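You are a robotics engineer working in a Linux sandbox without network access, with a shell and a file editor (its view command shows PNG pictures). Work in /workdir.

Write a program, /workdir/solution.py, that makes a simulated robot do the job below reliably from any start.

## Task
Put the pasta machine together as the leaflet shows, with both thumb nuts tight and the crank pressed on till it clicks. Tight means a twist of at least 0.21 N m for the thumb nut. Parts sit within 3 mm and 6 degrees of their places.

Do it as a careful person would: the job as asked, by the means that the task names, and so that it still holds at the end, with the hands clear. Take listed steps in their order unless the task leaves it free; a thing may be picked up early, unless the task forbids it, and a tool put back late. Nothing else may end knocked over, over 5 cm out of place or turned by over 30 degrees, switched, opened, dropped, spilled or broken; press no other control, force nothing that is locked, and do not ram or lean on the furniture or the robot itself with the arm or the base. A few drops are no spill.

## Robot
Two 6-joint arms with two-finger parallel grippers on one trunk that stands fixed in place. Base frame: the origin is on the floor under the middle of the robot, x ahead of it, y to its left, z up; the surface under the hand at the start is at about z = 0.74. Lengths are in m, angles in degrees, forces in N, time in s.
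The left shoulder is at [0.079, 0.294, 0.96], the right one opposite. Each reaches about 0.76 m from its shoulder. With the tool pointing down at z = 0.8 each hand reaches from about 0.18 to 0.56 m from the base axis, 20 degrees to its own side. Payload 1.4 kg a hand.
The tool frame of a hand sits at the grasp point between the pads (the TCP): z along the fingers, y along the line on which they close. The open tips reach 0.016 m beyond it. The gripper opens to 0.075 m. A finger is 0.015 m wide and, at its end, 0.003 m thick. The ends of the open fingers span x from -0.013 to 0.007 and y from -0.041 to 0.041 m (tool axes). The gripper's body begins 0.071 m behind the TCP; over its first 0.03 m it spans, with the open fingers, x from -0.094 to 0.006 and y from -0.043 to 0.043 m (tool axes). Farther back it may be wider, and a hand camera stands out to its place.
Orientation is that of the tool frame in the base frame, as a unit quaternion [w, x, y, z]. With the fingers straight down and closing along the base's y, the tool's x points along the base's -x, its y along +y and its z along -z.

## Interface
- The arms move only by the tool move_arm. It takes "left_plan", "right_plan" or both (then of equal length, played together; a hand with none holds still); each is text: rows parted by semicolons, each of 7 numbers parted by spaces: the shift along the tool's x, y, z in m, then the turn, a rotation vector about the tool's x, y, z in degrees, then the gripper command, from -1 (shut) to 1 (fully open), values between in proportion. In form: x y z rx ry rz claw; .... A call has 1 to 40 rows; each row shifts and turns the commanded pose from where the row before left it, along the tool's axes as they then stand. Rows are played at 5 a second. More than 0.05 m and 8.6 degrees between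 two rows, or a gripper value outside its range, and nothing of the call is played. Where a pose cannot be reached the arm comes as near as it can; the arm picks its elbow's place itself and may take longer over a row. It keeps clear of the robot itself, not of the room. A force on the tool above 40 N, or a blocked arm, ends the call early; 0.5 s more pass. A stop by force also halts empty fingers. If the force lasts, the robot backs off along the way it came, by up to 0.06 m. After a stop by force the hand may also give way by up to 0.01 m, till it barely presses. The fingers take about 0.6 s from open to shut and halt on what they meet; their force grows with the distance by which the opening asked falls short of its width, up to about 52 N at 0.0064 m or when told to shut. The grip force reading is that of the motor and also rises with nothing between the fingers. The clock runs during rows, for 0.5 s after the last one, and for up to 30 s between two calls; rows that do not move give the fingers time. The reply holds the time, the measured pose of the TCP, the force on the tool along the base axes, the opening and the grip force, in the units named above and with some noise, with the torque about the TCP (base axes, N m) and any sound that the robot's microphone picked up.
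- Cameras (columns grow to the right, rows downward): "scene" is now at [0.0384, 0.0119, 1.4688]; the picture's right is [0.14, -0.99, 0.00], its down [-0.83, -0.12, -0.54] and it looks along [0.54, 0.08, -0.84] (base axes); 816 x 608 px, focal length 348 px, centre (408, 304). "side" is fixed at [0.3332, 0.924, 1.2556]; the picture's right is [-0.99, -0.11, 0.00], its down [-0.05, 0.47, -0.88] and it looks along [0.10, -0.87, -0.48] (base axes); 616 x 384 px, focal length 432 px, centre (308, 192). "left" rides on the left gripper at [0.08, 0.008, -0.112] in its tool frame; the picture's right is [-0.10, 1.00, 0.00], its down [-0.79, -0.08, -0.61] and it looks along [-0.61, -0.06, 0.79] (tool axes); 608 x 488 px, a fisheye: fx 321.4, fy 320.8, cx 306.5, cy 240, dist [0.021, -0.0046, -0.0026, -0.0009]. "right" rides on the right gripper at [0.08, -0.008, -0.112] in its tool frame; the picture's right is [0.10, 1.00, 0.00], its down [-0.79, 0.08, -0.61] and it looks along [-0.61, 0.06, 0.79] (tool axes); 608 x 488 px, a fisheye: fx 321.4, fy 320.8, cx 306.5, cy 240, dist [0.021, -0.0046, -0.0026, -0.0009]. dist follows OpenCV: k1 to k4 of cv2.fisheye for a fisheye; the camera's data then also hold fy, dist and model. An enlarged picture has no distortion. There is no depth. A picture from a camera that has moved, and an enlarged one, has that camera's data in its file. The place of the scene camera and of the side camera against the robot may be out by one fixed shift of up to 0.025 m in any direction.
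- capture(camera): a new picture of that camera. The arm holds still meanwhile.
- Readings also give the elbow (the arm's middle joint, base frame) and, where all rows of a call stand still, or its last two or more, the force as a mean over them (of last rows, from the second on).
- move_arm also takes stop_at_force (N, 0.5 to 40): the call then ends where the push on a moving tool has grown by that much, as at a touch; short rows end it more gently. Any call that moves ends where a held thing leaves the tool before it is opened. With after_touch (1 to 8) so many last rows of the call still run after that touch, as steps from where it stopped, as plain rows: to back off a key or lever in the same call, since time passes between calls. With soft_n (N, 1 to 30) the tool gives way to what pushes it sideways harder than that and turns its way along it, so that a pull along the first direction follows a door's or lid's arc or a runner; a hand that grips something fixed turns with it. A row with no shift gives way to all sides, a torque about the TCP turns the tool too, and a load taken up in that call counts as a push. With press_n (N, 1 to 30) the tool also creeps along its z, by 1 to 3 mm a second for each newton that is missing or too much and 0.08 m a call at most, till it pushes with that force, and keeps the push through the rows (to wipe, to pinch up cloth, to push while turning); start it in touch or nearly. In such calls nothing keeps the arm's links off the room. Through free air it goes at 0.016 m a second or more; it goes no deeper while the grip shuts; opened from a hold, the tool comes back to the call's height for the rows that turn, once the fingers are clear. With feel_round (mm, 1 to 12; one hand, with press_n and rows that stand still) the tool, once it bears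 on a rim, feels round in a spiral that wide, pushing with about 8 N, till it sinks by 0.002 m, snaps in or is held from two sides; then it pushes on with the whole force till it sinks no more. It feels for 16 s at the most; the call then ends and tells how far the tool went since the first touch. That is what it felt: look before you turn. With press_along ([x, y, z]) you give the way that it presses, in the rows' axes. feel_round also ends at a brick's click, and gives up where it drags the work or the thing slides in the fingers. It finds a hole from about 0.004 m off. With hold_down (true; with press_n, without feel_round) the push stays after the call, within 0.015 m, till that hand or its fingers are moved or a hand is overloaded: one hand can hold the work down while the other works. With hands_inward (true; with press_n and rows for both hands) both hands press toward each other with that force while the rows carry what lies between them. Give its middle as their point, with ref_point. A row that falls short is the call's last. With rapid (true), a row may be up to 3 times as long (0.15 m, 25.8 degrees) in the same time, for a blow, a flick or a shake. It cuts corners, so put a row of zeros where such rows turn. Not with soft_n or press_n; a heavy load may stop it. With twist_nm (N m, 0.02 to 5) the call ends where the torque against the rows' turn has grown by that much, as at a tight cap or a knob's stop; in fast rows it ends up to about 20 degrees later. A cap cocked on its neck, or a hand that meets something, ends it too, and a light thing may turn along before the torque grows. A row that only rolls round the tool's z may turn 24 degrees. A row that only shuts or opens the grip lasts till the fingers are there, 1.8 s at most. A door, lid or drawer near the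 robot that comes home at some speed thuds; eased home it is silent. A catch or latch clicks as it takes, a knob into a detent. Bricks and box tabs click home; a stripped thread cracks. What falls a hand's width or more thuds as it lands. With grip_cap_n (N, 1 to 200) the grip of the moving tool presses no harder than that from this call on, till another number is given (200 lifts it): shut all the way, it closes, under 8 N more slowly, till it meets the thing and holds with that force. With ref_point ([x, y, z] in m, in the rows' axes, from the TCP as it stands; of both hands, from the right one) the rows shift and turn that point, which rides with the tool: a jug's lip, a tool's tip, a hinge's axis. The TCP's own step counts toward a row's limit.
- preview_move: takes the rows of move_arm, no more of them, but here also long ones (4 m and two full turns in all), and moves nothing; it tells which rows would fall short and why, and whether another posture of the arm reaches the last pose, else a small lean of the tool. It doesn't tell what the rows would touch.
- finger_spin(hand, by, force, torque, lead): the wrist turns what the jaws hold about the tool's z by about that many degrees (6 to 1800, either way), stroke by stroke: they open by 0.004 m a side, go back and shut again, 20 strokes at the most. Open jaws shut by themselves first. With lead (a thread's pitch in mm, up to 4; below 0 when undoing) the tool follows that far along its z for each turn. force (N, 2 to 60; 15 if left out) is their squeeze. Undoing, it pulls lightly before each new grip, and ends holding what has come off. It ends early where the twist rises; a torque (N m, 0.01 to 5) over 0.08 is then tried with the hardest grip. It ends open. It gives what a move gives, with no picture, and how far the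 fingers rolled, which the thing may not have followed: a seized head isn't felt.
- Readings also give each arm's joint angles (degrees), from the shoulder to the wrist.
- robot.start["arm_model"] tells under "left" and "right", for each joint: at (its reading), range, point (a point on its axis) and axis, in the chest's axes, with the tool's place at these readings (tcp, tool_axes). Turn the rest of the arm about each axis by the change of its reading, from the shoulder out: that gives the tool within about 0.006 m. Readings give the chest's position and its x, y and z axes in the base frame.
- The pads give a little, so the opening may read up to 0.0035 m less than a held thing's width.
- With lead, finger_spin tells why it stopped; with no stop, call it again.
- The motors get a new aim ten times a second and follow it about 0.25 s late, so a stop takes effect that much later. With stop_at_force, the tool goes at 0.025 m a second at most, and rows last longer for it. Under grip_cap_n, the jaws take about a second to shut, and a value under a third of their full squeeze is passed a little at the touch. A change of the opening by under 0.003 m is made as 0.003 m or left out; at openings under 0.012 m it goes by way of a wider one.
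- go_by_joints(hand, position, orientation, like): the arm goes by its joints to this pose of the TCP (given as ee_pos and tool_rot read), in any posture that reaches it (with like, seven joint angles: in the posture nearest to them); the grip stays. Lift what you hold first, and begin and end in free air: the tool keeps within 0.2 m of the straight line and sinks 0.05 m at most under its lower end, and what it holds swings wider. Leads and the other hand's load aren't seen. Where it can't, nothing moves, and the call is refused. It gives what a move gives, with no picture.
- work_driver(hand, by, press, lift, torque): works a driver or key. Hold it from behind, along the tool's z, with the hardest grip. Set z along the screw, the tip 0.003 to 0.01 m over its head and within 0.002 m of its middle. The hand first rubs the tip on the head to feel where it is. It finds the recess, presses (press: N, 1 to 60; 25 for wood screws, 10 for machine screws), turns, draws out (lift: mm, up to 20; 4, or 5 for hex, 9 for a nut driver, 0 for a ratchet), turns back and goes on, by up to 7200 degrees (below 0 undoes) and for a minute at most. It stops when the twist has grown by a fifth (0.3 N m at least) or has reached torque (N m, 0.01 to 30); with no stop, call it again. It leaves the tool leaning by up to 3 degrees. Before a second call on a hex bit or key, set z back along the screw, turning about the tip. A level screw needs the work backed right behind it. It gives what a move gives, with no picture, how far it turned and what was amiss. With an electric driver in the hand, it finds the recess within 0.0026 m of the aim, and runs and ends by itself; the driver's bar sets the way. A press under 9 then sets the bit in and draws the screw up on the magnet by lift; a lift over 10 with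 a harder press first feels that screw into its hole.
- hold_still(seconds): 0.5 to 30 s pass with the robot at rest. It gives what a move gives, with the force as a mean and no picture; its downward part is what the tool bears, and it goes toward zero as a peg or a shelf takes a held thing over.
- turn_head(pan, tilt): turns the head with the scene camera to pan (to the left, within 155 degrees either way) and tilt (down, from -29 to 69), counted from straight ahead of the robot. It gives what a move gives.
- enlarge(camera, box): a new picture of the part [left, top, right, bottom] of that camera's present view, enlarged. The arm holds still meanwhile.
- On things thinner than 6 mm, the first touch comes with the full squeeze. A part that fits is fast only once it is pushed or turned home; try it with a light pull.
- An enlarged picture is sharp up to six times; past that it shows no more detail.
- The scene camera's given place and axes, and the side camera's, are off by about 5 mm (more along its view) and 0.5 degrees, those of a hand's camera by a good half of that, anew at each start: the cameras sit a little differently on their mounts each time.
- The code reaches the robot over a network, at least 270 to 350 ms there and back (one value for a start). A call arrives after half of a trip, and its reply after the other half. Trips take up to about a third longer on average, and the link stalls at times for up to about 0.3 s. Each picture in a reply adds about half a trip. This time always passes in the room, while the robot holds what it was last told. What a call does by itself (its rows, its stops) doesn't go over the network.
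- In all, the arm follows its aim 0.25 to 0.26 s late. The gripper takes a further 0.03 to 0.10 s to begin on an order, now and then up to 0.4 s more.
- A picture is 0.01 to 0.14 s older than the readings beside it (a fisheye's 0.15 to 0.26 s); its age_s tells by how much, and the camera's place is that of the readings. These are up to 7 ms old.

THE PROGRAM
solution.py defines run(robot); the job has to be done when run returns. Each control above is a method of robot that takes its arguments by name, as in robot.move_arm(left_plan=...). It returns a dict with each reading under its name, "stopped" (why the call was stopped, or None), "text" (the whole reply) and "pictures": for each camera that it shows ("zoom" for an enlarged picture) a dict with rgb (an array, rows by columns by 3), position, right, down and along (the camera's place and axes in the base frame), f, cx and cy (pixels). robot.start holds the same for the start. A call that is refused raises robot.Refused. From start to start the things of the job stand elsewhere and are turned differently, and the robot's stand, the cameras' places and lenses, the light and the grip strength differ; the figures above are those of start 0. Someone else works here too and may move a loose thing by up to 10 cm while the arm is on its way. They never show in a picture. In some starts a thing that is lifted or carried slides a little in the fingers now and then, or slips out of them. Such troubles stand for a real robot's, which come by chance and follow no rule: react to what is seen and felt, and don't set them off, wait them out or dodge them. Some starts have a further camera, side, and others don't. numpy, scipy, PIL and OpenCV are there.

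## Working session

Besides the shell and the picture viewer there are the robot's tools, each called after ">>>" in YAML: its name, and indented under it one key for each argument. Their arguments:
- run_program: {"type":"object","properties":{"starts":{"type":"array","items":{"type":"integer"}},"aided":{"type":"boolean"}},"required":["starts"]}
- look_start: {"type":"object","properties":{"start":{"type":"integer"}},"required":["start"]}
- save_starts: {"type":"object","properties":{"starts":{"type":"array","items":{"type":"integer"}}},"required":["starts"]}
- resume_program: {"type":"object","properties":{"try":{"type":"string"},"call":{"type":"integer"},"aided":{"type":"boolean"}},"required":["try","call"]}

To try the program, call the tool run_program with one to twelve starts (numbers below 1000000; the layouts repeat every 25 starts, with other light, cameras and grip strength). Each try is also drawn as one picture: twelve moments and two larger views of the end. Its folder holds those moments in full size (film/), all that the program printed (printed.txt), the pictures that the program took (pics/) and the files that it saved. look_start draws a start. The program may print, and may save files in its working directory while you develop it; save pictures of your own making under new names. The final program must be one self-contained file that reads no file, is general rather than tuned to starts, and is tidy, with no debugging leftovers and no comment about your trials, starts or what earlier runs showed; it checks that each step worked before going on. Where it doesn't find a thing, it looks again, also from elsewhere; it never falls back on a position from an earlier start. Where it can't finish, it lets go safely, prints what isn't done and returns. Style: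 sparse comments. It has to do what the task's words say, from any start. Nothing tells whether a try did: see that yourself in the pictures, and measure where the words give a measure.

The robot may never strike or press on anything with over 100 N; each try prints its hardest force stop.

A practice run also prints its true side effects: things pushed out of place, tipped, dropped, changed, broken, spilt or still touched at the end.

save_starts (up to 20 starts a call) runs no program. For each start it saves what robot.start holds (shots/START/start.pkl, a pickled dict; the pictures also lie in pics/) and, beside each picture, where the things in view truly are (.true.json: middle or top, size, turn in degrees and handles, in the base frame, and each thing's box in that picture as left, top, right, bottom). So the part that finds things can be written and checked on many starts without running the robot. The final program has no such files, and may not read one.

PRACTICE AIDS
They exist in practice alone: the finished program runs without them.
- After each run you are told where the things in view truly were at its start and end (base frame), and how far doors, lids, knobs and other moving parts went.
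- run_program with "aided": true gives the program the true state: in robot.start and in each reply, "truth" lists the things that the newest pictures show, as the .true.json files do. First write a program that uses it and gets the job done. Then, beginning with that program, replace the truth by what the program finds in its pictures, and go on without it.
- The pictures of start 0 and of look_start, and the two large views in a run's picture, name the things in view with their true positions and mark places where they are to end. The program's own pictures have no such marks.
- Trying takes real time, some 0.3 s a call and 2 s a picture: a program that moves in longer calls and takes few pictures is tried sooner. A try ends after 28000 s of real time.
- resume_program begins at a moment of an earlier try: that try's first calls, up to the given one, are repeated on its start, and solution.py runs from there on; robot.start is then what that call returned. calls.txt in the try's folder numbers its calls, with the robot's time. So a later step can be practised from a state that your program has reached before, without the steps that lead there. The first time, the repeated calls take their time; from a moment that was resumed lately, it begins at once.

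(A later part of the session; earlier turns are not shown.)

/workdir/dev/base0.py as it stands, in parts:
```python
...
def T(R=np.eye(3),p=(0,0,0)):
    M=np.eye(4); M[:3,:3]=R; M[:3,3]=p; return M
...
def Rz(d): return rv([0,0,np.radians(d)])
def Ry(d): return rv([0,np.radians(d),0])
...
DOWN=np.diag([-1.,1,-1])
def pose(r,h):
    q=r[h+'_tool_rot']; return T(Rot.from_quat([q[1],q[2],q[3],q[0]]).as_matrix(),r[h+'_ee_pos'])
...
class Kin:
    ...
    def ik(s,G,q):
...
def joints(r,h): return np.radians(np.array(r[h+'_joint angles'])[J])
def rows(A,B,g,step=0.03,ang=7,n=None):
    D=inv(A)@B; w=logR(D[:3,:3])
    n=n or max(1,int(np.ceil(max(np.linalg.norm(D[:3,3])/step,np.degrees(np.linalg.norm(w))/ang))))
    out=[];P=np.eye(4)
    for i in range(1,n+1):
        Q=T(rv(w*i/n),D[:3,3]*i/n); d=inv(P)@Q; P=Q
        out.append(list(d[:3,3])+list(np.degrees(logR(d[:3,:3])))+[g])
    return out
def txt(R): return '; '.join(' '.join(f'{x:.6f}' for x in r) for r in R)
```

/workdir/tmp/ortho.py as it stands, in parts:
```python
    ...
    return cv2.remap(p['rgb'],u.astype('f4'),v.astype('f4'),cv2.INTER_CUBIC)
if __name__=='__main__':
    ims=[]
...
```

>>> run_program:
  starts: [0]

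```text
start 0: the program ran to its end; ended at 91 s after 80 calls; force stops 0; side effects: none; picture: runs/004_start0/film.png
truly, at the start (base frame, m): pasta machine frame middle [0.523, 0.063, 0.823], turned -84.0 degrees; drive roller middle [0.452, 0.382, 0.769], turned 1.0 degrees; smooth roller middle [0.514, 0.39, 0.769], turned 1.0 degrees; grooved roller middle [0.576, 0.391, 0.769], turned 1.0 degrees; grooved roller middle [0.638, 0.392, 0.769], turned 1.0 degrees; gear middle [0.372, 0.493, 0.764], turned 1.0 degrees; gear middle [0.373, 0.441, 0.764], turned 1.0 degrees; gear middle [0.374, 0.389, 0.764], turned 1.0 degrees; gear middle [0.375, 0.337, 0.764], turned 1.0 degrees; bearing block middle [0.562, -0.267, 0.763], turned -104.0 degrees; bearing block middle [0.412, -0.158, 0.763], turned 140.0 degrees; bearing block middle [0.34, -0.199, 0.763], turned 123.0 degrees; bearing block middle [0.35, -0.097, 0.754], turned 16.0 degrees; keeper bar middle [0.611, -0.121, 0.756], turned -117.0 degrees; keeper bar middle [0.674, -0.321, 0.756], turned 156.0 degrees; feed table middle [0.482, -0.18, 0.763], turned -90.0 degrees
truly, at the end (base frame, m): pasta machine frame middle [0.523, 0.063, 0.823], turned -84.0 degrees; drive roller middle [0.452, 0.382, 0.769], turned 1.0 degrees; smooth roller middle [0.514, 0.39, 0.769], turned 1.0 degrees; grooved roller middle [0.576, 0.391, 0.769], turned 1.0 degrees; grooved roller middle [0.638, 0.392, 0.769], turned 1.0 degrees; gear middle [0.372, 0.493, 0.764], turned 1.0 degrees; gear middle [0.373, 0.441, 0.764], turned 1.0 degrees; gear middle [0.374, 0.389, 0.764], turned 1.0 degrees; gear middle [0.375, 0.337, 0.764], turned 1.0 degrees; bearing block middle [0.562, -0.267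, 0.763], turned -104.0 degrees; bearing block middle [0.412, -0.158, 0.763], turned 140.0 degrees; bearing block middle [0.34, -0.199, 0.763], turned 123.0 degrees; bearing block middle [0.35, -0.097, 0.754], turned 16.0 degrees; keeper bar middle [0.611, -0.121, 0.756], turned -117.0 degrees; keeper bar middle [0.674, -0.321, 0.756], turned 156.0 degrees; feed table middle [0.482, -0.18, 0.763], turned -90.0 degrees
71 0.9117] [ 0.11 -0.57  0.11] fk [0.3 0.  0.3] [-1.1, 23.1, 0.0, 92.1, 64.1, 90.0, -1.0] [1.8, 0.4, 0.6] None
ax4 1 t 73.8 [0.3884 0.3078 0.9126] [ 0.11 -0.23  0.11] fk [ 0.1  0.2 -0.2] [-1.2, 23.3, 0.0, 91.8, 64.7, 90.1, -1.0] [-4.9, -1.1, -0.8] None
ax4 1 t 74.9 [0.3897 0.3073 0.9131] [0.11 0.46 0.  ] fk [-0.   0.2  0.2] [-1.1, 24.0, 0.0, 90.7, 65.6, 90.1, -1.1] [-1.6, 0.9, -1.0] None
ax4 1 t 76.0 [0.3899 0.3066 0.9131] [0.11 0.23 0.  ] fk [0.2 0.3 0.1] [-1.0, 24.0, 0.0, 90.7, 65.5, 90.1, -1.0] [0.2, 0.2, 0.6] None
ax4 1 t 77.1 [0.389  0.3065 0.9126] [0.11 1.03 0.  ] fk [-0.2  0.3 -0.3] [-1.0, 24.6, 0.0, 90.2, 66.3, 90.1, -1.0] [0.9, 1.1, 0.1] None
ax4 -1 t 78.2 [0.3893 0.3067 0.9124] [0.11 1.03 0.  ] fk [-0.1  0.1 -0.1] [-1.0, 24.6, 0.0, 90.2, 66.2, 90.1, -1.0] [-0.5, 0.4, 0.8] None
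ax4 -1 t 79.2 [0.3895 0.3075 0.9123] [0.34 0.8  0.11] fk [ 0.1 -0.2 -0.1] [-1.0, 24.6, 0.0, 90.2, 66.1, 90.3, -0.9] [0.8, -0.7, -0.5] None
ax4 -1 t 80.4 [0.388  0.3067 0.9109] [0.23 0.57 0.  ] fk [0.4 0.3 0.4] [-1.0, 24.0, 0.0, 91.2, 65.3, 90.2, -0.9] [-1.8, 0.2, 0.7] None
ax4 -1 t 81.4 [0.3875 0.3075 0.9111] [0.23 0.34 0.11] fk [-0.1  0.2 -0.1] [-1.1, 23.6, 0.0, 91.8, 64.9, 90.2, -1.0] [-1.2, 0.6, -0.3] None
ax5 1 t 82.5 [0.3875 0.3074 0.9112] [ 0.23  0.34 -0.34] fk [-0.1 -0.1 -0.2] [-1.0, 23.6, 0.0, 91.8, 64.9, 90.2, -1.3] [1.4, 0.0, -0.4] None
ax5 1 t 83.6 [0.3875 0.3076 0.9112] [ 0.23  0.34 -0.46] fk [-0.1 -0.1 -0.2] [-1.0, 23.6, 0.0, 91.8, 64.9, 90.2, -1.5] [0.7, 0.1, -1.0] None
ax5 1 t 84.6 [0.3875 0.3078 0.9112] [ 0.23  0.34 -1.26] fk [-0.1  0.2 -0.2] [-1.0, 23.6, 0.0, 91.8, 64.9, 90.2, -2.2] [1.3, 0.3, 0.3] None
ax5 1 t 85.7 [0.3878 0.3079 0.9111] [ 0.23  0.23 -1.49] fk [ 0.   0.4 -0.2] [-1.0, 23.6, 0.0, 91.8, 64.8, 90.2, -2.5] [-0.5, 0.7, -1.1] None
ax5 -1 t 86.8 [0.3883 0.3074 0.911 ] [ 0.23  0.23 -1.38] fk [-0.4  0.1 -0.1] [-0.9, 23.6, 0.0, 91.8, 64.8, 90.2, -2.3] [-0.8, 0.6, -0.4] None
ax5 -1 t 87.9 [0.3879 0.3079 0.9112] [ 0.23  0.23 -1.03] fk [-0.1  0.  -0.3] [-1.0, 23.6, 0.0, 91.8, 64.8, 90.2, -2.1] [0.3, 0.0, 0.1] None
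ax5 -1 t 89.0 [0.3878 0.307  0.9112] [ 0.23  0.23 -0.8 ] fk [-0.4  0.1 -0.2] [-0.9, 23.6, 0.0, 91.8, 64.9, 90.2, -1.7] [-0.7, 0.3, -0.4] None
ax5 -1 t 90.1 [0.388  0.3077 0.9112] [0.23 0.23 0.  ] fk [-0.2  0.1 -0.3] [-1.1, 23.6, 0.0, 91.8, 64.8, 90.2, -1.1] [0.9, 0.0, 0.1] None
left hand would fall short: row 1 (row 1: joint 4 at its end (1 is at the shoulder); short by 0.18 m and 0.0 degrees; no clear posture reaches the last pose from here)
```

```bash
cd /workdir; cat runs/004_start0/printed.txt | cut -c1-190
```

```text
/workdir/runs/004_start0
start t 0.0 [0.3384 0.2073 0.9867] [ 0.34 -0.46  0.11] fk [-0.   0.2 -0.3] [16.2, 13.6, 0.0, 87.8, 78.3, 90.4, 16.3] [-0.9, 0.3, 0.4] None
zero t 1.0 [0.3385 0.2074 0.9867] [ 0.34 -0.46  0.11] fk [-0.1  0.1 -0.3] [16.2, 13.6, 0.0, 87.8, 78.3, 90.4, 16.3] [0.4, -0.6, -0.1] None
zero t 2.1 [0.3385 0.2074 0.9867] [ 0.34 -0.46  0.11] fk [-0.1  0.1 -0.3] [16.2, 13.6, 0.0, 87.8, 78.3, 90.4, 16.3] [-0.2, 1.1, 0.3] None
zero t 3.2 [0.3385 0.2074 0.9867] [ 0.34 -0.46  0.11] fk [-0.1  0.1 -0.3] [16.2, 13.6, 0.0, 87.8, 78.3, 90.4, 16.3] [-0.6, -0.5, 0.6] None
big t 5.0 [0.3859 0.3081 0.9137] [ 0.57 -0.11  0.11] fk [-0.4  0.  -0.2] [-1.0, 22.8, 0.0, 92.3, 64.9, 90.6, -0.9] [-5.6, -0.8, -1.6] None
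time: 5.0
left_ee_pos: [0.3859, 0.3081, 0.9137]
left_tool_rot: [0.001, -0.001, 1.0, 0.005]
left_ft_force: [-5.6, -0.8, -1.6]
left_ft_torque: [0.02, 0.01, 0.06]
left_finger_gap: 0.075
left_finger_force: 0.1
left_joint angles: [-1.0, 22.8, 0.0, 92.3, 64.9, 90.6, -0.9]
left_elbow: [0.182, 0.3021, 1.203]
right_ee_pos: [0.2795, -0.4377, 0.984]
right_tool_rot: [-0.002, 0.002, 1.0, -0.01]
right_ft_force: [-0.8, -0.4, 0.3]
right_ft_torque: [-0.04, 0.01, -0.01]
right_finger_gap: 0.075
right_finger_force: 0.0
right_joint angles: [-27.0, 5.1, 0.0, 98.4, 76.1, 91.2, -26.8]
right_elbow: [0.0989, -0.32, 1.2228]
left joints allow a turn about the tool's z of: [120.0, -120.0]
chest position: [-0.0001, 0.0002, 0.9599]
chest axes: [[1.0, 0.0, 0.0], [0.0, 1.0, 0.0], [0.0, 0.0, 1.0]]
head pan, tilt: [8.0, 57.2]
zero t 6.1 [0.3857 0.308  0.9138] [ 0.69 -0.11  0.11] fk [-0.1  0.1  0.2] [-1.0, 22.7, 0.0, 92.3, 64.9, 90.6, -0.9] [-2.1, -0.3, 0.4] None
zero t 7.2 [0.3857 0.308  0.9139] [ 0.57 -0.11  0.11] fk [-0.1  0.1  0.1] [-1.0, 22.7, 0.0, 92.3, 64.9, 90.6, -0.9] [-1.7, 0.0, -0.7] None
hold t 10.1 [0.3859 0.308  0.9139] [ 0.57 -0.11  0.11] fk [-0.3  0.1  0.1] [-1.0, 22.7, 0.0, 92.3, 64.9, 90.6, -0.9] [-1.2, 0.0, -0.1] None
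ax0 1 t 11.2 [0.3863 0.3084 0.914 ] [ 0.57 -0.23  0.11] fk [-0.3 -0.2 -0. ] [-1.0, 22.7, 0.0, 92.3, 64.8, 90.6, -0.9] [1.6, -0.1, 1.1] None
ax0 1 t 12.3 [0.3853 0.3079 0.9127] [ 0.57 -0.11  0.  ] fk [ 0.1 -0.3  0. ] [-0.9, 22.7, 0.0, 92.6, 64.6, 90.6, -0.9] [-0.1, 0.5, 1.3] None
ax0 1 t 13.5 [0.3851 0.3083 0.9127] [0.57 0.   0.11] fk [-0.2 -0.2  0.1] [-1.0, 22.7, 0.0, 92.6, 64.7, 90.6, -0.9] [0.4, 0.9, 0.1] None
ax0 1 t 14.5 [0.3843 0.308  0.9119] [0.57 0.11 0.  ] fk [0.  0.1 0.1] [-1.0, 22.7, 0.0, 92.8, 64.6, 90.6, -0.9] [1.0, -0.5, 0.0] None
ax0 1 t 15.6 [0.3829 0.3085 0.9111] [0.57 0.23 0.11] fk [-0.2  0.2 -0.4] [-1.1, 22.5, 0.0, 93.4, 64.3, 90.6, -1.0] [5.2, -0.8, -0.5] None
ax0 1 t 16.8 [0.3824 0.3079 0.9116] [0.57 0.11 0.  ] fk [-0.   0.2 -0.1] [-1.0, 22.3, 0.0, 93.5, 64.3, 90.6, -0.9] [3.9, -0.2, -0.4] None
ax0 1 t 17.9 [0.3811 0.308  0.9111] [0.57 0.11 0.11] fk [ 0.2  0.1 -0.1] [-1.0, 22.0, 0.0, 94.0, 64.0, 90.6, -0.9] [3.2, 0.1, -0.3] None
ax0 1 t 19.1 [0.3809 0.3079 0.911 ] [0.57 0.11 0.  ] fk [-0.   0.2  0.1] [-1.0, 22.0, 0.0, 94.0, 64.1, 90.6, -0.9] [1.2, -0.3, 0.5] None
ax0 -1 t 20.1 [0.3809 0.3079 0.911 ] [0.57 0.11 0.  ] fk [-0.   0.2  0.1] [-1.0, 22.0, 0.0, 94.0, 64.1, 90.6, -0.9] [1.1, 0.1, 0.5] None
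ax0 -1 t 21.2 [0.3809 0.308  0.9109] [0.57 0.11 0.11] fk [-0.   0.1  0.2] [-1.0, 22.0, 0.0, 94.0, 64.1, 90.6, -0.9] [0.1, -0.7, -0.1] None
ax0 -1 t 22.3 [0.3814 0.3081 0.9113] [0.57 0.   0.11] fk [ 0.  -0.   0.2] [-1.0, 22.0, 0.0, 93.9, 64.1, 90.6, -0.9] [-0.5, -0.5, 0.0] None
ax0 -1 t 23.4 [0.3833 0.3085 0.9124] [ 0.57 -0.34  0.11] fk [-0.4  0.2  0. ] [-1.1, 22.1, 0.0, 93.5, 64.2, 90.6, -1.0] [-6.2, -0.3, -1.2] None
ax0 -1 t 24.4 [0.3847 0.3081 0.9132] [ 0.57 -0.57  0.  ] fk [0.2 0.  0.2] [-1.0, 22.1, 0.0, 93.2, 64.1, 90.6, -0.9] [-2.5, 0.8, -0.8] None
ax0 -1 t 25.6 [0.3864 0.308  0.913 ] [ 0.57 -0.57  0.11] fk [0.3 0.2 0.3] [-1.0, 22.4, 0.0, 92.8, 64.1, 90.6, -0.9] [-1.3, 0.2, -0.3] None
ax0 -1 t 26.7 [0.387  0.3081 0.9128] [ 0.57 -0.57  0.11] fk [0.5 0.1 0.1] [-1.0, 22.6, 0.0, 92.6, 64.1, 90.6, -0.9] [-2.3, 0.0, -1.2] None
ax0 -1 t 27.8 [0.3883 0.3081 0.9133] [ 0.57 -0.8   0.11] fk [0.2 0.1 0.2] [-1.0, 22.7, 0.0, 92.3, 64.2, 90.6, -0.9] [-0.3, -0.2, -0.4] None
ax1 1 t 28.9 [0.3884 0.3085 0.9132] [ 0.57 -0.8   0.11] fk [0.1 0.3 0.3] [-1.1, 22.7, 0.0, 92.3, 64.2, 90.6, -1.0] [-1.0, 0.6, 0.3] None
ax1 1 t 30.0 [0.3885 0.309  0.9133] [ 0.57 -0.8   0.11] fk [-0.  -0.2 -0.3] [-1.1, 22.8, 0.0, 92.3, 64.2, 90.6, -1.0] [-1.5, 0.3, -0.8] None
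ax1 1 t 31.2 [0.3883 0.3105 0.9133] [ 0.57 -0.69  0.11] fk [-0.3 -0.4 -0.2] [-1.3, 22.8, 0.0, 92.3, 64.3, 90.6, -1.2] [-4.5, -1.1, -1.0] None
ax1 1 t 32.3 [0.3885 0.3113 0.9131] [ 0.57 -0.8   0.11] fk [-0.1  0.1 -0.1] [-1.5, 22.8, 0.0, 92.3, 64.2, 90.6, -1.4] [-1.3, -0.5, 0.9] None
ax1 1 t 33.4 [0.3886 0.3123 0.9132] [ 0.57 -0.8   0.11] fk [-0.2 -0.2 -0.2] [-1.6, 22.8, 0.0, 92.3, 64.2, 90.6, -1.5] [-0.9, 0.0, -0.4] None
ax1 1 t 34.5 [0.3889 0.3133 0.913 ] [ 0.69 -0.8   0.11] fk [-0.6  0.1 -0. ] [-1.8, 22.8, 0.0, 92.3, 64.2, 90.6, -1.7] [-1.0, -1.4, 0.7] None
ax1 1 t 35.6 [0.3885 0.3144 0.9132] [ 0.69 -0.8   0.23] fk [-0.2  0.2 -0.2] [-2.0, 22.8, 0.0, 92.3, 64.2, 90.6, -1.8] [-0.9, 0.0, 1.0] None
ax1 1 t 36.8 [0.3886 0.3157 0.9133] [ 0.69 -0.8   0.23] fk [-0.4  0.2 -0.3] [-2.2, 22.8, 0.0, 92.3, 64.2, 90.6, -2.0] [-1.8, 0.1, -0.3] None
ax1 -1 t 37.9 [0.3886 0.3153 0.9133] [ 0.69 -0.8   0.11] fk [-0.4  0.  -0.3] [-2.1, 22.8, 0.0, 92.3, 64.2, 90.6, -2.0] [-0.7, -0.1, -0.1] None
ax1 -1 t 39.0 [0.3887 0.3146 0.9131] [ 0.69 -0.8   0.11] fk [-0.4  0.1 -0.1] [-2.0, 22.8, 0.0, 92.3, 64.2, 90.6, -1.9] [-1.5, -0.4, -0.5] None
ax1 -1 t 40.2 [0.3888 0.3142 0.9131] [ 0.57 -0.8   0.  ] fk [-0.  -0.1  0.3] [-1.9, 22.8, 0.0, 92.2, 64.2, 90.6, -1.9] [-1.9, 0.2, -0.6] None
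ax1 -1 t 41.2 [0.3885 0.3137 0.9134] [ 0.57 -0.69  0.11] fk [-0.1 -0.3  0. ] [-1.8, 22.8, 0.0, 92.2, 64.3, 90.6, -1.7] [-4.2, 0.5, -1.8] None
ax1 -1 t 42.3 [0.3885 0.3132 0.9134] [ 0.57 -0.69  0.23] fk [-0.1 -0.5  0. ] [-1.7, 22.8, 0.0, 92.2, 64.3, 90.6, -1.6] [-4.7, 0.0, -1.4] None
ax1 -1 t 43.4 [0.3889 0.3113 0.9134] [ 0.57 -0.8   0.11] fk [-0.   0.2 -0. ] [-1.5, 22.8, 0.0, 92.2, 64.2, 90.6, -1.4] [-0.2, -0.2, -0.2] None
ax1 -1 t 44.5 [0.3889 0.3103 0.9132] [ 0.57 -0.8   0.  ] fk [ 0.  -0.1  0.2] [-1.3, 22.8, 0.0, 92.2, 64.2, 90.6, -1.2] [-1.2, 0.9, 0.0] None
ax1 -1 t 45.6 [0.3884 0.3093 0.9131] [ 0.57 -0.57  0.11] fk [0.1 0.2 0.2] [-1.2, 22.9, 0.0, 92.1, 64.4, 90.6, -1.1] [2.6, -0.6, -0.4] None
ax2 1 t 46.8 [0.3893 0.3088 0.9128] [ 0.57 -0.69  0.  ] fk [-0.   0.1 -0.2] [-1.1, 23.0, 0.0, 92.1, 64.2, 90.6, -1.1] [0.6, 0.0, -0.9] None
ax2 1 t 47.9 [0.3893 0.3087 0.9127] [ 0.57 -0.69  0.  ] fk [-0.1  0.2 -0.5] [-1.1, 23.0, 0.0, 92.2, 64.1, 90.6, -1.1] [0.2, 0.4, 0.1] None
ax2 1 t 49.0 [0.3889 0.3093 0.9116] [ 0.57 -0.69  0.  ] fk [-0.3  0.2 -0.2] [-1.2, 23.0, 0.0, 92.4, 64.0, 90.6, -1.1] [-0.1, 1.4, 0.6] None
ax2 1 t 50.2 [0.3891 0.3089 0.9112] [ 0.57 -0.69  0.  ] fk [-0.1  0.   0.1] [-1.1, 23.0, 0.0, 92.4, 63.9, 90.6, -1.1] [0.1, 1.2, 0.6] None
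ax2 1 t 51.3 [0.3888 0.3086 0.9103] [ 0.57 -0.69  0.  ] fk [ 0.1 -0.3  0.2] [-1.0, 23.0, 0.0, 92.6, 63.7, 90.6, -1.0] [4.0, 1.5, 1.3] None
ax2 1 t 52.4 [0.389  0.3094 0.9099] [ 0.57 -0.57  0.11] fk [ 0.2  0.1 -0. ] [-1.2, 23.1, 0.0, 92.6, 63.6, 90.6, -1.1] [0.0, -0.2, 1.5] None
ax2 1 t 53.5 [0.3894 0.3088 0.9088] [ 0.57 -0.57  0.11] fk [0.  0.1 0. ] [-1.1, 23.2, 0.0, 92.7, 63.4, 90.6, -1.0] [0.0, -0.3, 0.3] None
ax2 1 t 54.6 [0.3882 0.309  0.9067] [ 0.57 -0.46  0.11] fk [-0.1 -0.2  0.1] [-1.1, 23.2, 0.0, 93.2, 63.1, 90.6, -1.0] [0.2, 0.4, -0.3] None
ax2 -1 t 55.8 [0.3881 0.309  0.9067] [ 0.57 -0.46  0.11] fk [ 0.  -0.2  0.1] [-1.1, 23.2, 0.0, 93.2, 63.1, 90.6, -1.0] [-0.5, 0.4, 0.2] None
ax2 -1 t 56.9 [0.3879 0.3093 0.9069] [ 0.57 -0.34  0.11] fk [-0.2  0.2 -0. ] [-1.2, 23.2, 0.0, 93.2, 63.2, 90.6, -1.1] [-0.1, 0.3, 0.1] None
ax2 -1 t 58.1 [0.3877 0.3091 0.9071] [ 0.57 -0.34  0.11] fk [-0.4  0.3 -0.1] [-1.2, 23.2, 0.0, 93.2, 63.3, 90.6, -1.0] [0.3, 0.4, -1.7] None
ax2 -1 t 59.2 [0.3874 0.3089 0.9072] [ 0.57 -0.34  0.11] fk [ 0.4 -0.1  0.1] [-1.1, 23.2, 0.0, 93.1, 63.3, 90.6, -1.0] [-1.9, -0.1, -1.5] None
ax2 -1 t 60.4 [0.3888 0.3091 0.9088] [ 0.57 -0.46  0.11] fk [0.2 0.3 0.1] [-1.2, 23.2, 0.0, 92.7, 63.5, 90.6, -1.0] [-1.5, -0.5, -0.6] None
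ax2 -1 t 61.5 [0.388  0.3091 0.9092] [ 0.57 -0.34  0.11] fk [ 0.2  0.3 -0.2] [-1.2, 23.2, 0.0, 92.7, 63.7, 90.6, -1.0] [-0.1, -0.7, 0.0] None
ax2 -1 t 62.5 [0.3883 0.3092 0.9093] [ 0.57 -0.34  0.11] fk [-0.1  0.2 -0.3] [-1.2, 23.2, 0.0, 92.7, 63.7, 90.6, -1.0] [-1.1, 0.4, -0.3] None
ax2 -1 t 63.6 [0.3886 0.3091 0.9105] [ 0.57 -0.34  0.11] fk [-0.2  0.3 -0.2] [-1.2, 23.2, 0.0, 92.4, 64.0, 90.6, -1.0] [-0.6, 0.4, 0.3] None
ax3 1 t 64.7 [0.3884 0.3095 0.9105] [ 0.34 -0.46  0.34] fk [ 0.  -0.1 -0.2] [-1.3, 23.2, 0.0, 92.4, 64.0, 90.4, -1.0] [-3.0, -1.6, -1.2] None
ax3 1 t 65.8 [0.389  0.3074 0.9109] [-0.34 -0.57  0.11] fk [-0.   0.4 -0.1] [-1.4, 23.1, 0.0, 92.4, 63.9, 89.6, -1.2] [4.6, 0.0, 0.5] None
ax3 1 t 66.9 [0.3879 0.3076 0.9105] [-0.8  -0.34  0.23] fk [0.2 0.3 0.3] [-1.6, 23.2, 0.0, 92.3, 64.2, 89.2, -1.4] [-2.7, -0.8, -0.5] None
ax3 1 t 68.0 [0.3888 0.3081 0.9107] [-1.38 -0.46  0.23] fk [ 0.2  0.  -0. ] [-1.9, 23.2, 0.0, 92.3, 64.0, 88.6, -1.6] [0.9, -0.4, -0.4] None
ax3 -1 t 69.1 [0.3886 0.3072 0.911 ] [-1.26 -0.46  0.23] fk [-0.  -0.  -0.2] [-1.7, 23.2, 0.0, 92.3, 64.1, 88.7, -1.5] [-1.8, -0.3, -0.6] None
ax3 -1 t 70.2 [0.3886 0.3071 0.9113] [-1.03 -0.46  0.23] fk [ 0.1  0.3 -0.1] [-1.6, 23.2, 0.0, 92.2, 64.2, 89.0, -1.4] [-0.2, 0.5, -0.7] None
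ax3 -1 t 71.4 [0.3895 0.3075 0.9116] [-0.57 -0.69  0.23] fk [0.2 0.4 0.4] [-1.5, 23.1, 0.0, 92.1, 64.1, 89.4, -1.3] [4.1, 1.5, 2.2] None
ax3 -1 t 72.6 [0.3894 0.3071 0.9117] [ 0.11 -0.57  0.11] fk [0.3 0.  0.3] [-1.1, 23.1, 0.0, 92.1, 64.1, 90.0, -1.0] [1.8, 0.4, 0.6] None
ax4 1 t 73.8 [0.3884 0.3078 0.9126] [ 0.11 -0.23  0.11] fk [ 0.1  0.2 -0.2] [-1.2, 23.3, 0.0, 91.8, 64.7, 90.1, -1.0] [-4.9, -1.1, -0.8] None
ax4 1 t 74.9 [0.3897 0.3073 0.9131] [0.11 0.46 0.  ] fk [-0.   0.2  0.2] [-1.1, 24.0, 0.0, 90.7, 65.6, 90.1, -1.1] [-1.6, 0.9, -1.0] None
ax4 1 t 76.0 [0.3899 0.3066 0.9131] [0.11 0.23 0.  ] fk [0.2 0.3 0.1] [-1.0, 24.0, 0.0, 90.7, 65.5, 90.1, -1.0] [0.2, 0.2, 0.6] None
ax4 1 t 77.1 [0.389  0.3065 0.9126] [0.11 1.03 0.  ] fk [-0.2  0.3 -0.3] [-1.0, 24.6, 0.0, 90.2, 66.3, 90.1, -1.0] [0.9, 1.1, 0.1] None
ax4 -1 t 78.2 [0.3893 0.3067 0.9124] [0.11 1.03 0.  ] fk [-0.1  0.1 -0.1] [-1.0, 24.6, 0.0, 90.2, 66.2, 90.1, -1.0] [-0.5, 0.4, 0.8] None
ax4 -1 t 79.2 [0.3895 0.3075 0.9123] [0.34 0.8  0.11] fk [ 0.1 -0.2 -0.1] [-1.0, 24.6, 0.0, 90.2, 66.1, 90.3, -0.9] [0.8, -0.7, -0.5] None
ax4 -1 t 80.4 [0.388  0.3067 0.9109] [0.23 0.57 0.  ] fk [0.4 0.3 0.4] [-1.0, 24.0, 0.0, 91.2, 65.3, 90.2, -0.9] [-1.8, 0.2, 0.7] None
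ax4 -1 t 81.4 [0.3875 0.3075 0.9111] [0.23 0.34 0.11] fk [-0.1  0.2 -0.1] [-1.1, 23.6, 0.0, 91.8, 64.9, 90.2, -1.0] [-1.2, 0.6, -0.3] None
ax5 1 t 82.5 [0.3875 0.3074 0.9112] [ 0.23  0.34 -0.34] fk [-0.1 -0.1 -0.2] [-1.0, 23.6, 0.0, 91.8, 64.9, 90.2, -1.3] [1.4, 0.0, -0.4] None
ax5 1 t 83.6 [0.3875 0.3076 0.9112] [ 0.23  0.34 -0.46] fk [-0.1 -0.1 -0.2] [-1.0, 23.6, 0.0, 91.8, 64.9, 90.2, -1.5] [0.7, 0.1, -1.0] None
ax5 1 t 84.6 [0.3875 0.3078 0.9112] [ 0.23  0.34 -1.26] fk [-0.1  0.2 -0.2] [-1.0, 23.6, 0.0, 91.8, 64.9, 90.2, -2.2] [1.3, 0.3, 0.3] None
ax5 1 t 85.7 [0.3878 0.3079 0.9111] [ 0.23  0.23 -1.49] fk [ 0.   0.4 -0.2] [-1.0, 23.6, 0.0, 91.8, 64.8, 90.2, -2.5] [-0.5, 0.7, -1.1] None
ax5 -1 t 86.8 [0.3883 0.3074 0.911 ] [ 0.23  0.23 -1.38] fk [-0.4  0.1 -0.1] [-0.9, 23.6, 0.0, 91.8, 64.8, 90.2, -2.3] [-0.8, 0.6, -0.4] None
ax5 -1 t 87.9 [0.3879 0.3079 0.9112] [ 0.23  0.23 -1.03] fk [-0.1  0.  -0.3] [-1.0, 23.6, 0.0, 91.8, 64.8, 90.2, -2.1] [0.3, 0.0, 0.1] None
ax5 -1 t 89.0 [0.3878 0.307  0.9112] [ 0.23  0.23 -0.8 ] fk [-0.4  0.1 -0.2] [-0.9, 23.6, 0.0, 91.8, 64.9, 90.2, -1.7] [-0.7, 0.3, -0.4] None
ax5 -1 t 90.1 [0.388  0.3077 0.9112] [0.23 0.23 0.  ] fk [-0.2  0.1 -0.3] [-1.1, 23.6, 0.0, 91.8, 64.8, 90.2, -1.1] [0.9, 0.0, 0.1] None
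left hand would fall short: row 1 (row 1: joint 4 at its end (1 is at the shoulder); short by 0.18 m and 0.0 degrees; no clear posture reaches the last pose from here)
```

```bash
cd /workdir; cat >> dev/base0.py <<'EOF'
CAMPOS={'left':np.array([0.08,0.008,-0.112]),'right':np.array([0.08,-0.008,-0.112])}
class Bot:
    def __init__(s,robot):
        s.rb=robot; s.r=robot.start; s.K={h:Kin(s.r['arm_model'][h]) for h in('left','right')}
        s.cmd={h:pose(s.r,h) for h in s.K}; s.g={h:1 for h in s.K}; s.log=[]
    def P(s,h): return pose(s.r,h)
    def play(s,h,R,**k):
        for i in range(0,len(R),40):
            s.r=s.rb.move_arm(**{h+'_plan':txt(R[i:i+40])},**k)
            if s.r['stopped']: print('STOP',s.r['stopped']); break
        return s.r
    def go(s,h,*Gs,g=None,step=0.03,ang=7,**k):
        if g is not None: s.g[h]=g
        R=[];A=s.cmd[h]
        for G in Gs: R+=rows(A,G,s.g[h],step,ang); A=G
        s.play(h,R,**k); s.cmd[h]=A
        short=[s.r[k] for k in s.r if 'out of reach' in k]
        if short or s.r['stopped']: print('SHORT',h,short); s.cmd[h]=s.P(h)
        return s.r
    def shot(s,cam,tag='',box=None):
        if box is None: p=s.rb.capture(camera=cam)['pictures'][cam]
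        else: p=s.rb.enlarge(camera=cam,box=[int(b) for b in box])['pictures']['zoom']
        s.log.append(dict(tag=tag,cam=cam,pic=p,r={k:v for k,v in s.r.items() if k not in('pictures','arm_model','text')},cmd=dict(s.cmd)))
        return p
    def zoom(s,cam,p,P,half,tag=''):
        u,v=project(p,np.array([P],float))[0]; w=half*p['f']/np.linalg.norm(P-p['position'])
        H,W=p['rgb'].shape[:2]
        return s.shot(cam,tag,[max(0,u-w*W/H),max(0,v-w),min(W,u+w*W/H),min(H,v+w)])
    def save(s,n='log.pkl'): pickle.dump(s.log,open(n,'wb'))
def project(p,X):
    D=np.asarray(X,float)-p['position']; x=D@p['right']; y=D@p['down']; z=D@p['along']
    if p.get('model')=='fisheye':
        r=np.hypot(x,y)+1e-12; t=np.arctan2(r,z); k=p['dist']; t2=t*t
        sc=t*(1+t2*(k[0]+t2*(k[1]+t2*(k[2]+t2*k[3]))))/r
        return np.stack([p['f']*sc*x+p['cx'],p['fy']*sc*y+p['cy']],-1)
    return np.stack([p['f']*x/z+p['cx'],p['f']*y/z+p['cy']],-1)
def tool(p,yaw=0,lean=0,az=0):
    return T(Rz(az)@Ry(-lean)@Rz(yaw-az)@DOWN,p)
EOF
cat > solution.py <<'EOF'
import sys,os; sys.path.insert(0,'/workdir/dev')
from base0 import *
def run(robot):
    b=Bot(robot)
    def view(h,p,yaw,lean,targets):
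        base=np.array([0.06,0.3 if h=='left' else -0.3]); az=np.degrees(np.arctan2(p[1]-base[1],p[0]-base[0]))
        G=tool(p,yaw,lean,az); q,e,a=b.K[h].ik(G,joints(b.r,h))
        if e>0.002 or a>1: print('unreach',h,p,yaw,lean,e,a); return
        A=b.cmd[h].copy(); A[2,3]=max(A[2,3],0.93); B=G.copy(); B[2,3]=max(B[2,3],0.93)
        b.go(h,A,B,G); pic=b.shot(h,'full')
        for t,P,half in targets: b.zoom(h,pic,np.array(P),half,t)
    F=[0.523,0.063,0.81]
    view('left',[0.30,0.40,0.82],0,0,[('gear',[0.374,0.389,0.764],0.04),('roll',[0.452,0.30,0.769],0.04),('roll',[0.452,0.46,0.769],0.04)])
    view('left',[0.33,0.36,0.81],60,0,[('gear',[0.375,0.337,0.764],0.03)])
    view('left',[0.45,0.26,0.82],80,0,[('roll',[0.452,0.30,0.769],0.03),('roll',[0.514,0.31,0.769],0.03)])
    view('left',[0.46,0.52,0.82],-70,0,[('roll',[0.452,0.47,0.769],0.03),('roll',[0.514,0.47,0.769],0.03)])
    view('left',[0.47,0.22,0.93],-85,0,[('frame',F,0.12),('frame',[0.51,0.115,0.86],0.06)])
    view('left',[0.38,0.12,0.94],-10,0,[('frame',F,0.12)])
    b.go('left',tool([0.3,0.45,0.98],20))
    view('right',[0.33,-0.20,0.81],0,0,[('block',[0.412,-0.158,0.763],0.025),('block',[0.34,-0.199,0.763],0.025),('nut',[0.41,-0.25,0.755],0.025)])
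    view('right',[0.31,-0.10,0.80],10,10,[('block',[0.35,-0.097,0.754],0.025)])
    view('right',[0.42,-0.28,0.82],-30,0,[('crank',[0.45,-0.33,0.77],0.05)])
    view('right',[0.43,-0.29,0.83],-100,0,[('crank',[0.45,-0.33,0.77],0.05)])
    view('right',[0.53,-0.17,0.83],30,20,[('keeper',[0.611,-0.121,0.756],0.05),('guard',[0.62,-0.38,0.8],0.09)])
    view('right',[0.46,-0.09,0.93],85,5,[('frame',F,0.12),('frame',[0.52,-0.02,0.86],0.06)])
    view('right',[0.38,-0.0,0.94],20,0,[('frame',F,0.12)])
    b.go('right',tool([0.3,-0.45,0.98],-20))
    p=b.shot('scene','full'); b.zoom('scene',p,np.array(F),0.12,'frame')
    p=b.shot('side','full'); b.zoom('side',p,np.array(F),0.12,'frame'); b.zoom('side',p,np.array([0.374,0.46,0.764]),0.05,'gear'); b.zoom('side',p,np.array([0.48,0.42,0.764]),0.07,'roll');b.zoom('side',p,np.array([0.62,-0.38,0.8]),0.13,'guard')
    b.save()
EOF
```

```text
(no output)
```

>>> run_program:
  starts: [0]

```text
start 0: the program ran to its end; ended at 83 s after 54 calls; force stops 0; side effects: none; picture: runs/005_start0/film.png
truly, at the start (base frame, m): pasta machine frame middle [0.523, 0.063, 0.823], turned -84.0 degrees; drive roller middle [0.452, 0.382, 0.769], turned 1.0 degrees; smooth roller middle [0.514, 0.39, 0.769], turned 1.0 degrees; grooved roller middle [0.576, 0.391, 0.769], turned 1.0 degrees; grooved roller middle [0.638, 0.392, 0.769], turned 1.0 degrees; gear middle [0.372, 0.493, 0.764], turned 1.0 degrees; gear middle [0.373, 0.441, 0.764], turned 1.0 degrees; gear middle [0.374, 0.389, 0.764], turned 1.0 degrees; gear middle [0.375, 0.337, 0.764], turned 1.0 degrees; bearing block middle [0.562, -0.267, 0.763], turned -104.0 degrees; bearing block middle [0.412, -0.158, 0.763], turned 140.0 degrees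; bearing block middle [0.34, -0.199, 0.763], turned 123.0 degrees; bearing block middle [0.35, -0.097, 0.754], turned 16.0 degrees; keeper bar middle [0.611, -0.121, 0.756], turned -117.0 degrees; keeper bar middle [0.674, -0.321, 0.756], turned 156.0 degrees; feed table middle [0.482, -0.18, 0.763], turned -90.0 degrees
truly, at the end (base frame, m): pasta machine frame middle [0.523, 0.063, 0.823], turned -84.0 degrees; drive roller middle [0.452, 0.382, 0.769], turned 1.0 degrees; smooth roller middle [0.514, 0.39, 0.769], turned 1.0 degrees; grooved roller middle [0.576, 0.391, 0.769], turned 1.0 degrees; grooved roller middle [0.638, 0.392, 0.769], turned 1.0 degrees; gear middle [0.372, 0.493, 0.764], turned 1.0 degrees; gear middle [0.373, 0.441, 0.764], turned 1.0 degrees; gear middle [0.374, 0.389, 0.764], turned 1.0 degrees; gear middle [0.375, 0.337, 0.764], turned 1.0 degrees; bearing block middle [0.562, -0.267, 0.763], turned -104.0 degrees; bearing block middle [0.412, -0.158, 0.763], turned 140.0 degrees; bearing block middle [0.34, -0.199, 0.763], turned 123.0 degrees; bearing block middle [0.35, -0.097, 0.754], turned 16.0 degrees; keeper bar middle [0.611, -0.121, 0.756], turned -117.0 degrees; keeper bar middle [0.674, -0.321, 0.756], turned 156.0 degrees; feed table middle [0.482, -0.18, 0.763], turned -90.0 degrees
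unreach right [0.38, -0.0, 0.94] 20 0 0.020051191790220874 4.719508397525948
```

```bash
cd /workdir; cat runs/005_start0/printed.txt | cut -c1-190; cat > dev/mont.py <<'EOF'
import sys,pickle,numpy as np,cv2
def mont(ims,cols=3,w=520,out='/workdir/tmp/m.png',labels=None):
    h=int(w*0.8); T=[]
    for i,im in enumerate(ims):
        s=min(w/im.shape[1],h/im.shape[0]); t=np.zeros((h,w,3),'u1'); r=cv2.resize(im,None,fx=s,fy=s,interpolation=cv2.INTER_AREA); t[:r.shape[0],:r.shape[1]]=r[:h,:w]
        cv2.putText(t,str(labels[i] if labels else i),(4,18),0,0.55,(0,255,255),2); T.append(t)
    while len(T)%cols: T.append(np.zeros((h,w,3),'u1'))
    cv2.imwrite(out,np.vstack([np.hstack(T[i:i+cols]) for i in range(0,len(T),cols)])[...,::-1])
if __name__=='__main__':
    L=pickle.load(open(sys.argv[1],'rb')); idx=eval(sys.argv[2]); idx=list(idx)
    mont([L[i]['pic']['rgb'] for i in idx],int(sys.argv[3]) if len(sys.argv)>3 else 3,int(sys.argv[4]) if len(sys.argv)>4 else 520,labels=[f"{i} {L[i]['tag']}" for i in idx])
EOF
python3 -c "
import pickle
L=pickle.load(open('runs/005_start0/log.pkl','rb'))
print([(i,l['cam'][0],l['tag']) for i,l in enumerate(L)])
print({k:v for k,v in L[0]['pic'].items() if k!='rgb'});print({k:v for k,v in L[2]['pic'].items() if k!='rgb'},L[2]['pic']['rgb'].shape)"; python3 dev/mont.py runs/005_start0/log.pkl "range(12)"
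```

```text
unreach right [0.38, -0.0, 0.94] 20 0 0.020051191790220874 4.719508397525948
[(0, 'l', 'full'), (1, 'l', 'gear'), (2, 'l', 'roll'), (3, 'l', 'roll'), (4, 'l', 'full'), (5, 'l', 'gear'), (6, 'l', 'full'), (7, 'l', 'roll'), (8, 'l', 'roll'), (9, 'l', 'full'), (10, 'l', 'roll'), (11, 'l', 'roll'), (12, 'l', 'full'), (13, 'l', 'frame'), (14, 'l', 'frame'), (15, 'l', 'full'), (16, 'l', 'frame'), (17, 'r', 'full'), (18, 'r', 'block'), (19, 'r', 'block'), (20, 'r', 'nut'), (21, 'r', 'full'), (22, 'r', 'block'), (23, 'r', 'full'), (24, 'r', 'crank'), (25, 'r', 'full'), (26, 'r', 'crank'), (27, 'r', 'full'), (28, 'r', 'keeper'), (29, 'r', 'guard'), (30, 'r', 'full'), (31, 'r', 'frame'), (32, 'r', 'frame'), (33, 's', 'full'), (34, 's', 'frame'), (35, 's', 'full'), (36, 's', 'frame'), (37, 's', 'gear'), (38, 's', 'roll'), (39, 's', 'guard')]
{'position': array([0.2216, 0.4094, 0.9341]), 'right': array([0.0956, 0.9954, 0.0127]), 'down': array([ 0.7846, -0.0832,  0.6144]), 'along': array([ 0.6125, -0.0487, -0.7889]), 'f': 321.4, 'cx': 306.5, 'cy': 240.0, 'fy': 320.8, 'dist': array([ 0.021 , -0.0046, -0.0026, -0.0009]), 'model': 'fisheye', 'age_s': 0.199}
{'position': array([0.2216, 0.4094, 0.9341]), 'right': array([0.0956, 0.9954, 0.0126]), 'down': array([ 0.7847, -0.0831,  0.6143]), 'along': array([ 0.6124, -0.0488, -0.789 ]), 'f': 1541.2, 'cx': 829.5, 'cy': -209.2, 'age_s': 0.205} (608, 608, 3)
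```

View /workdir/tmp/m.png

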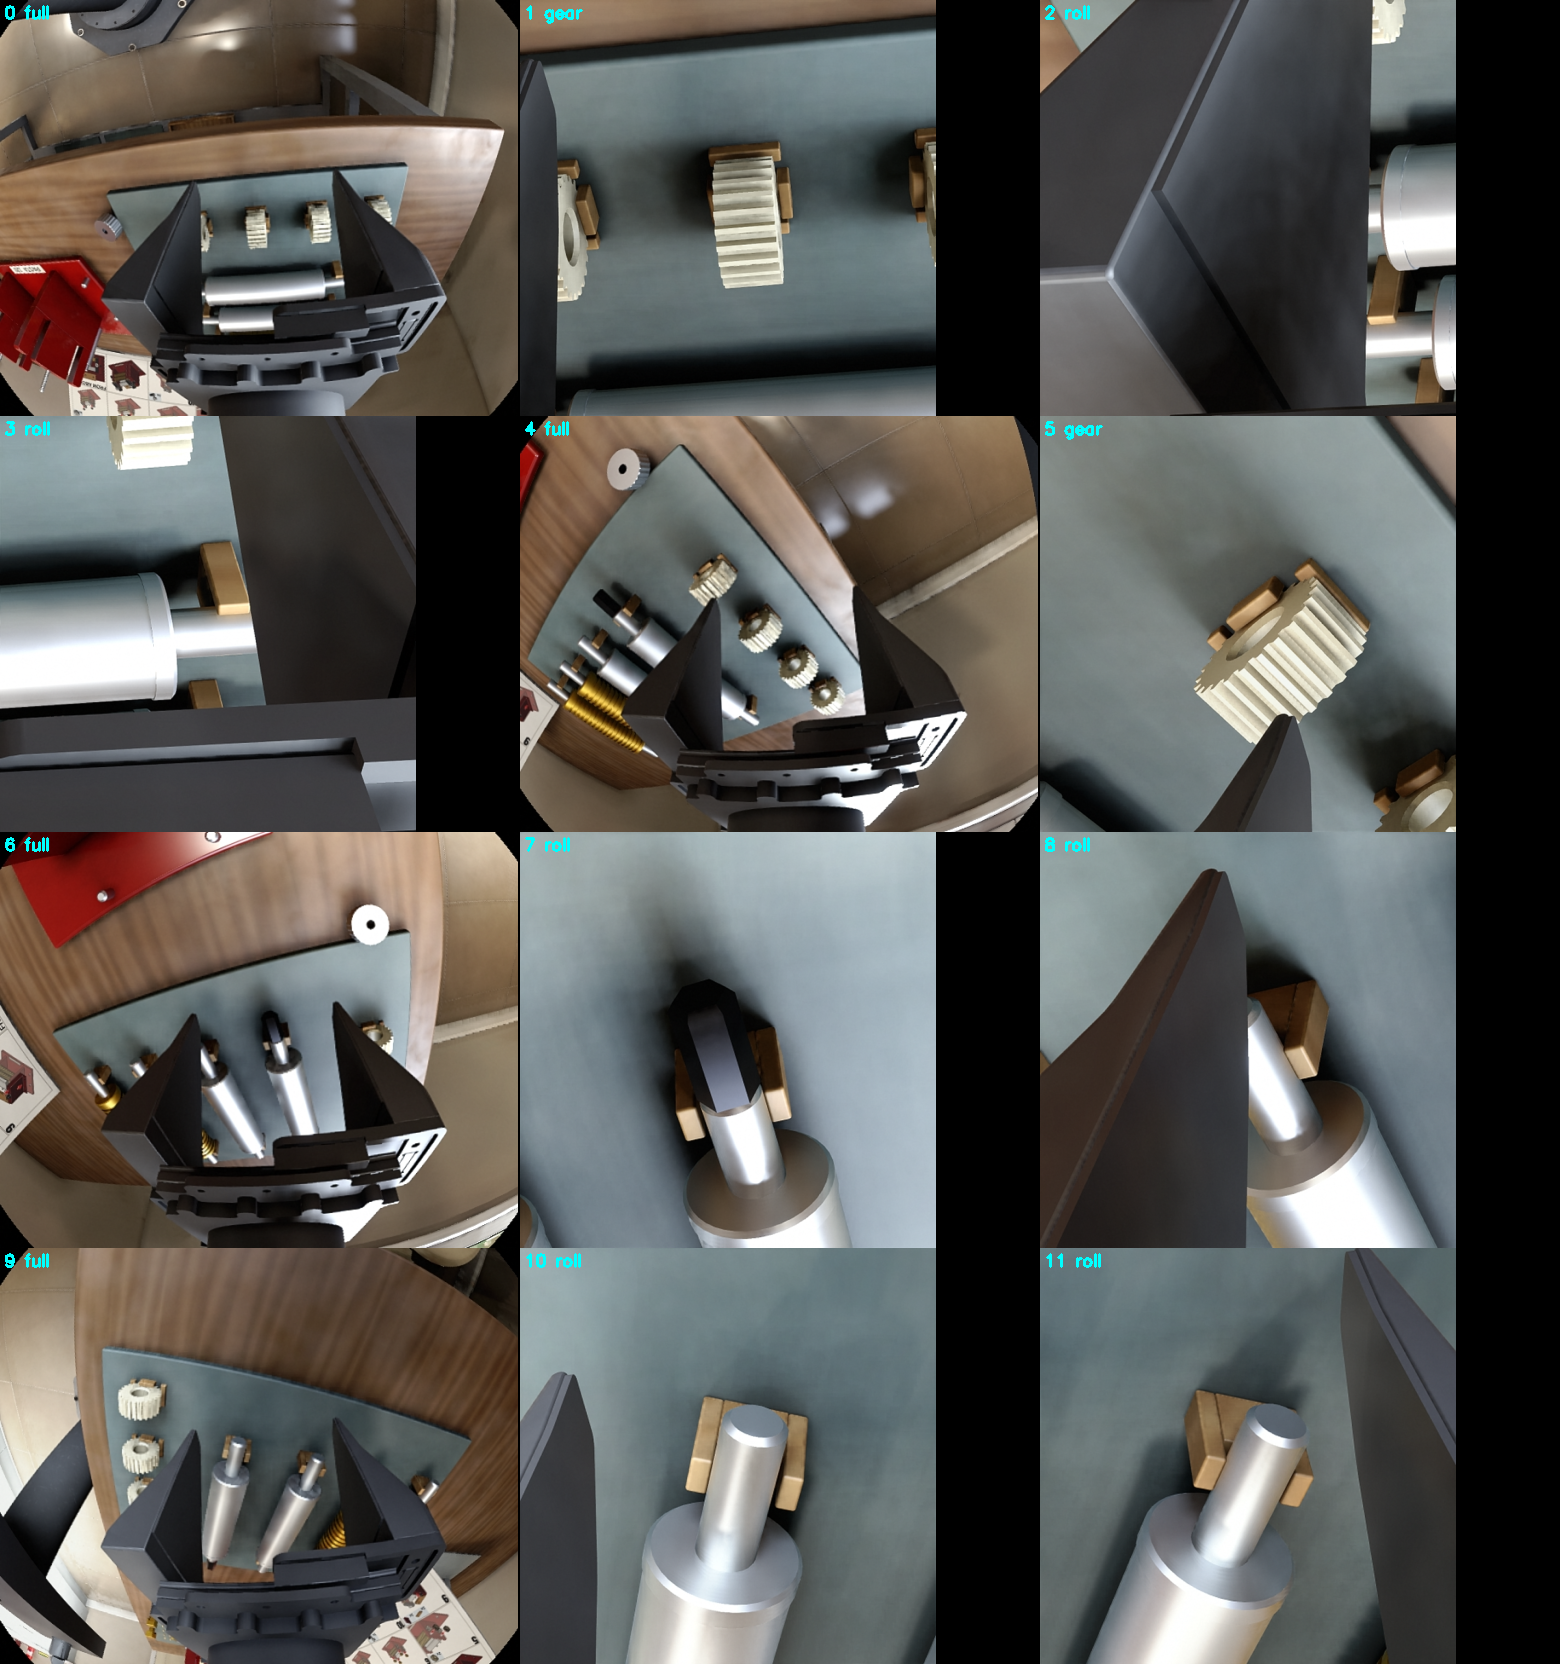

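```bash
cd /workdir; python3 dev/mont.py runs/005_start0/log.pkl "[12,13,14,16,18,19,20,22,24,26,28,29,30,31,32,36,37,39]" 4 430
```

```text
(no output)
```

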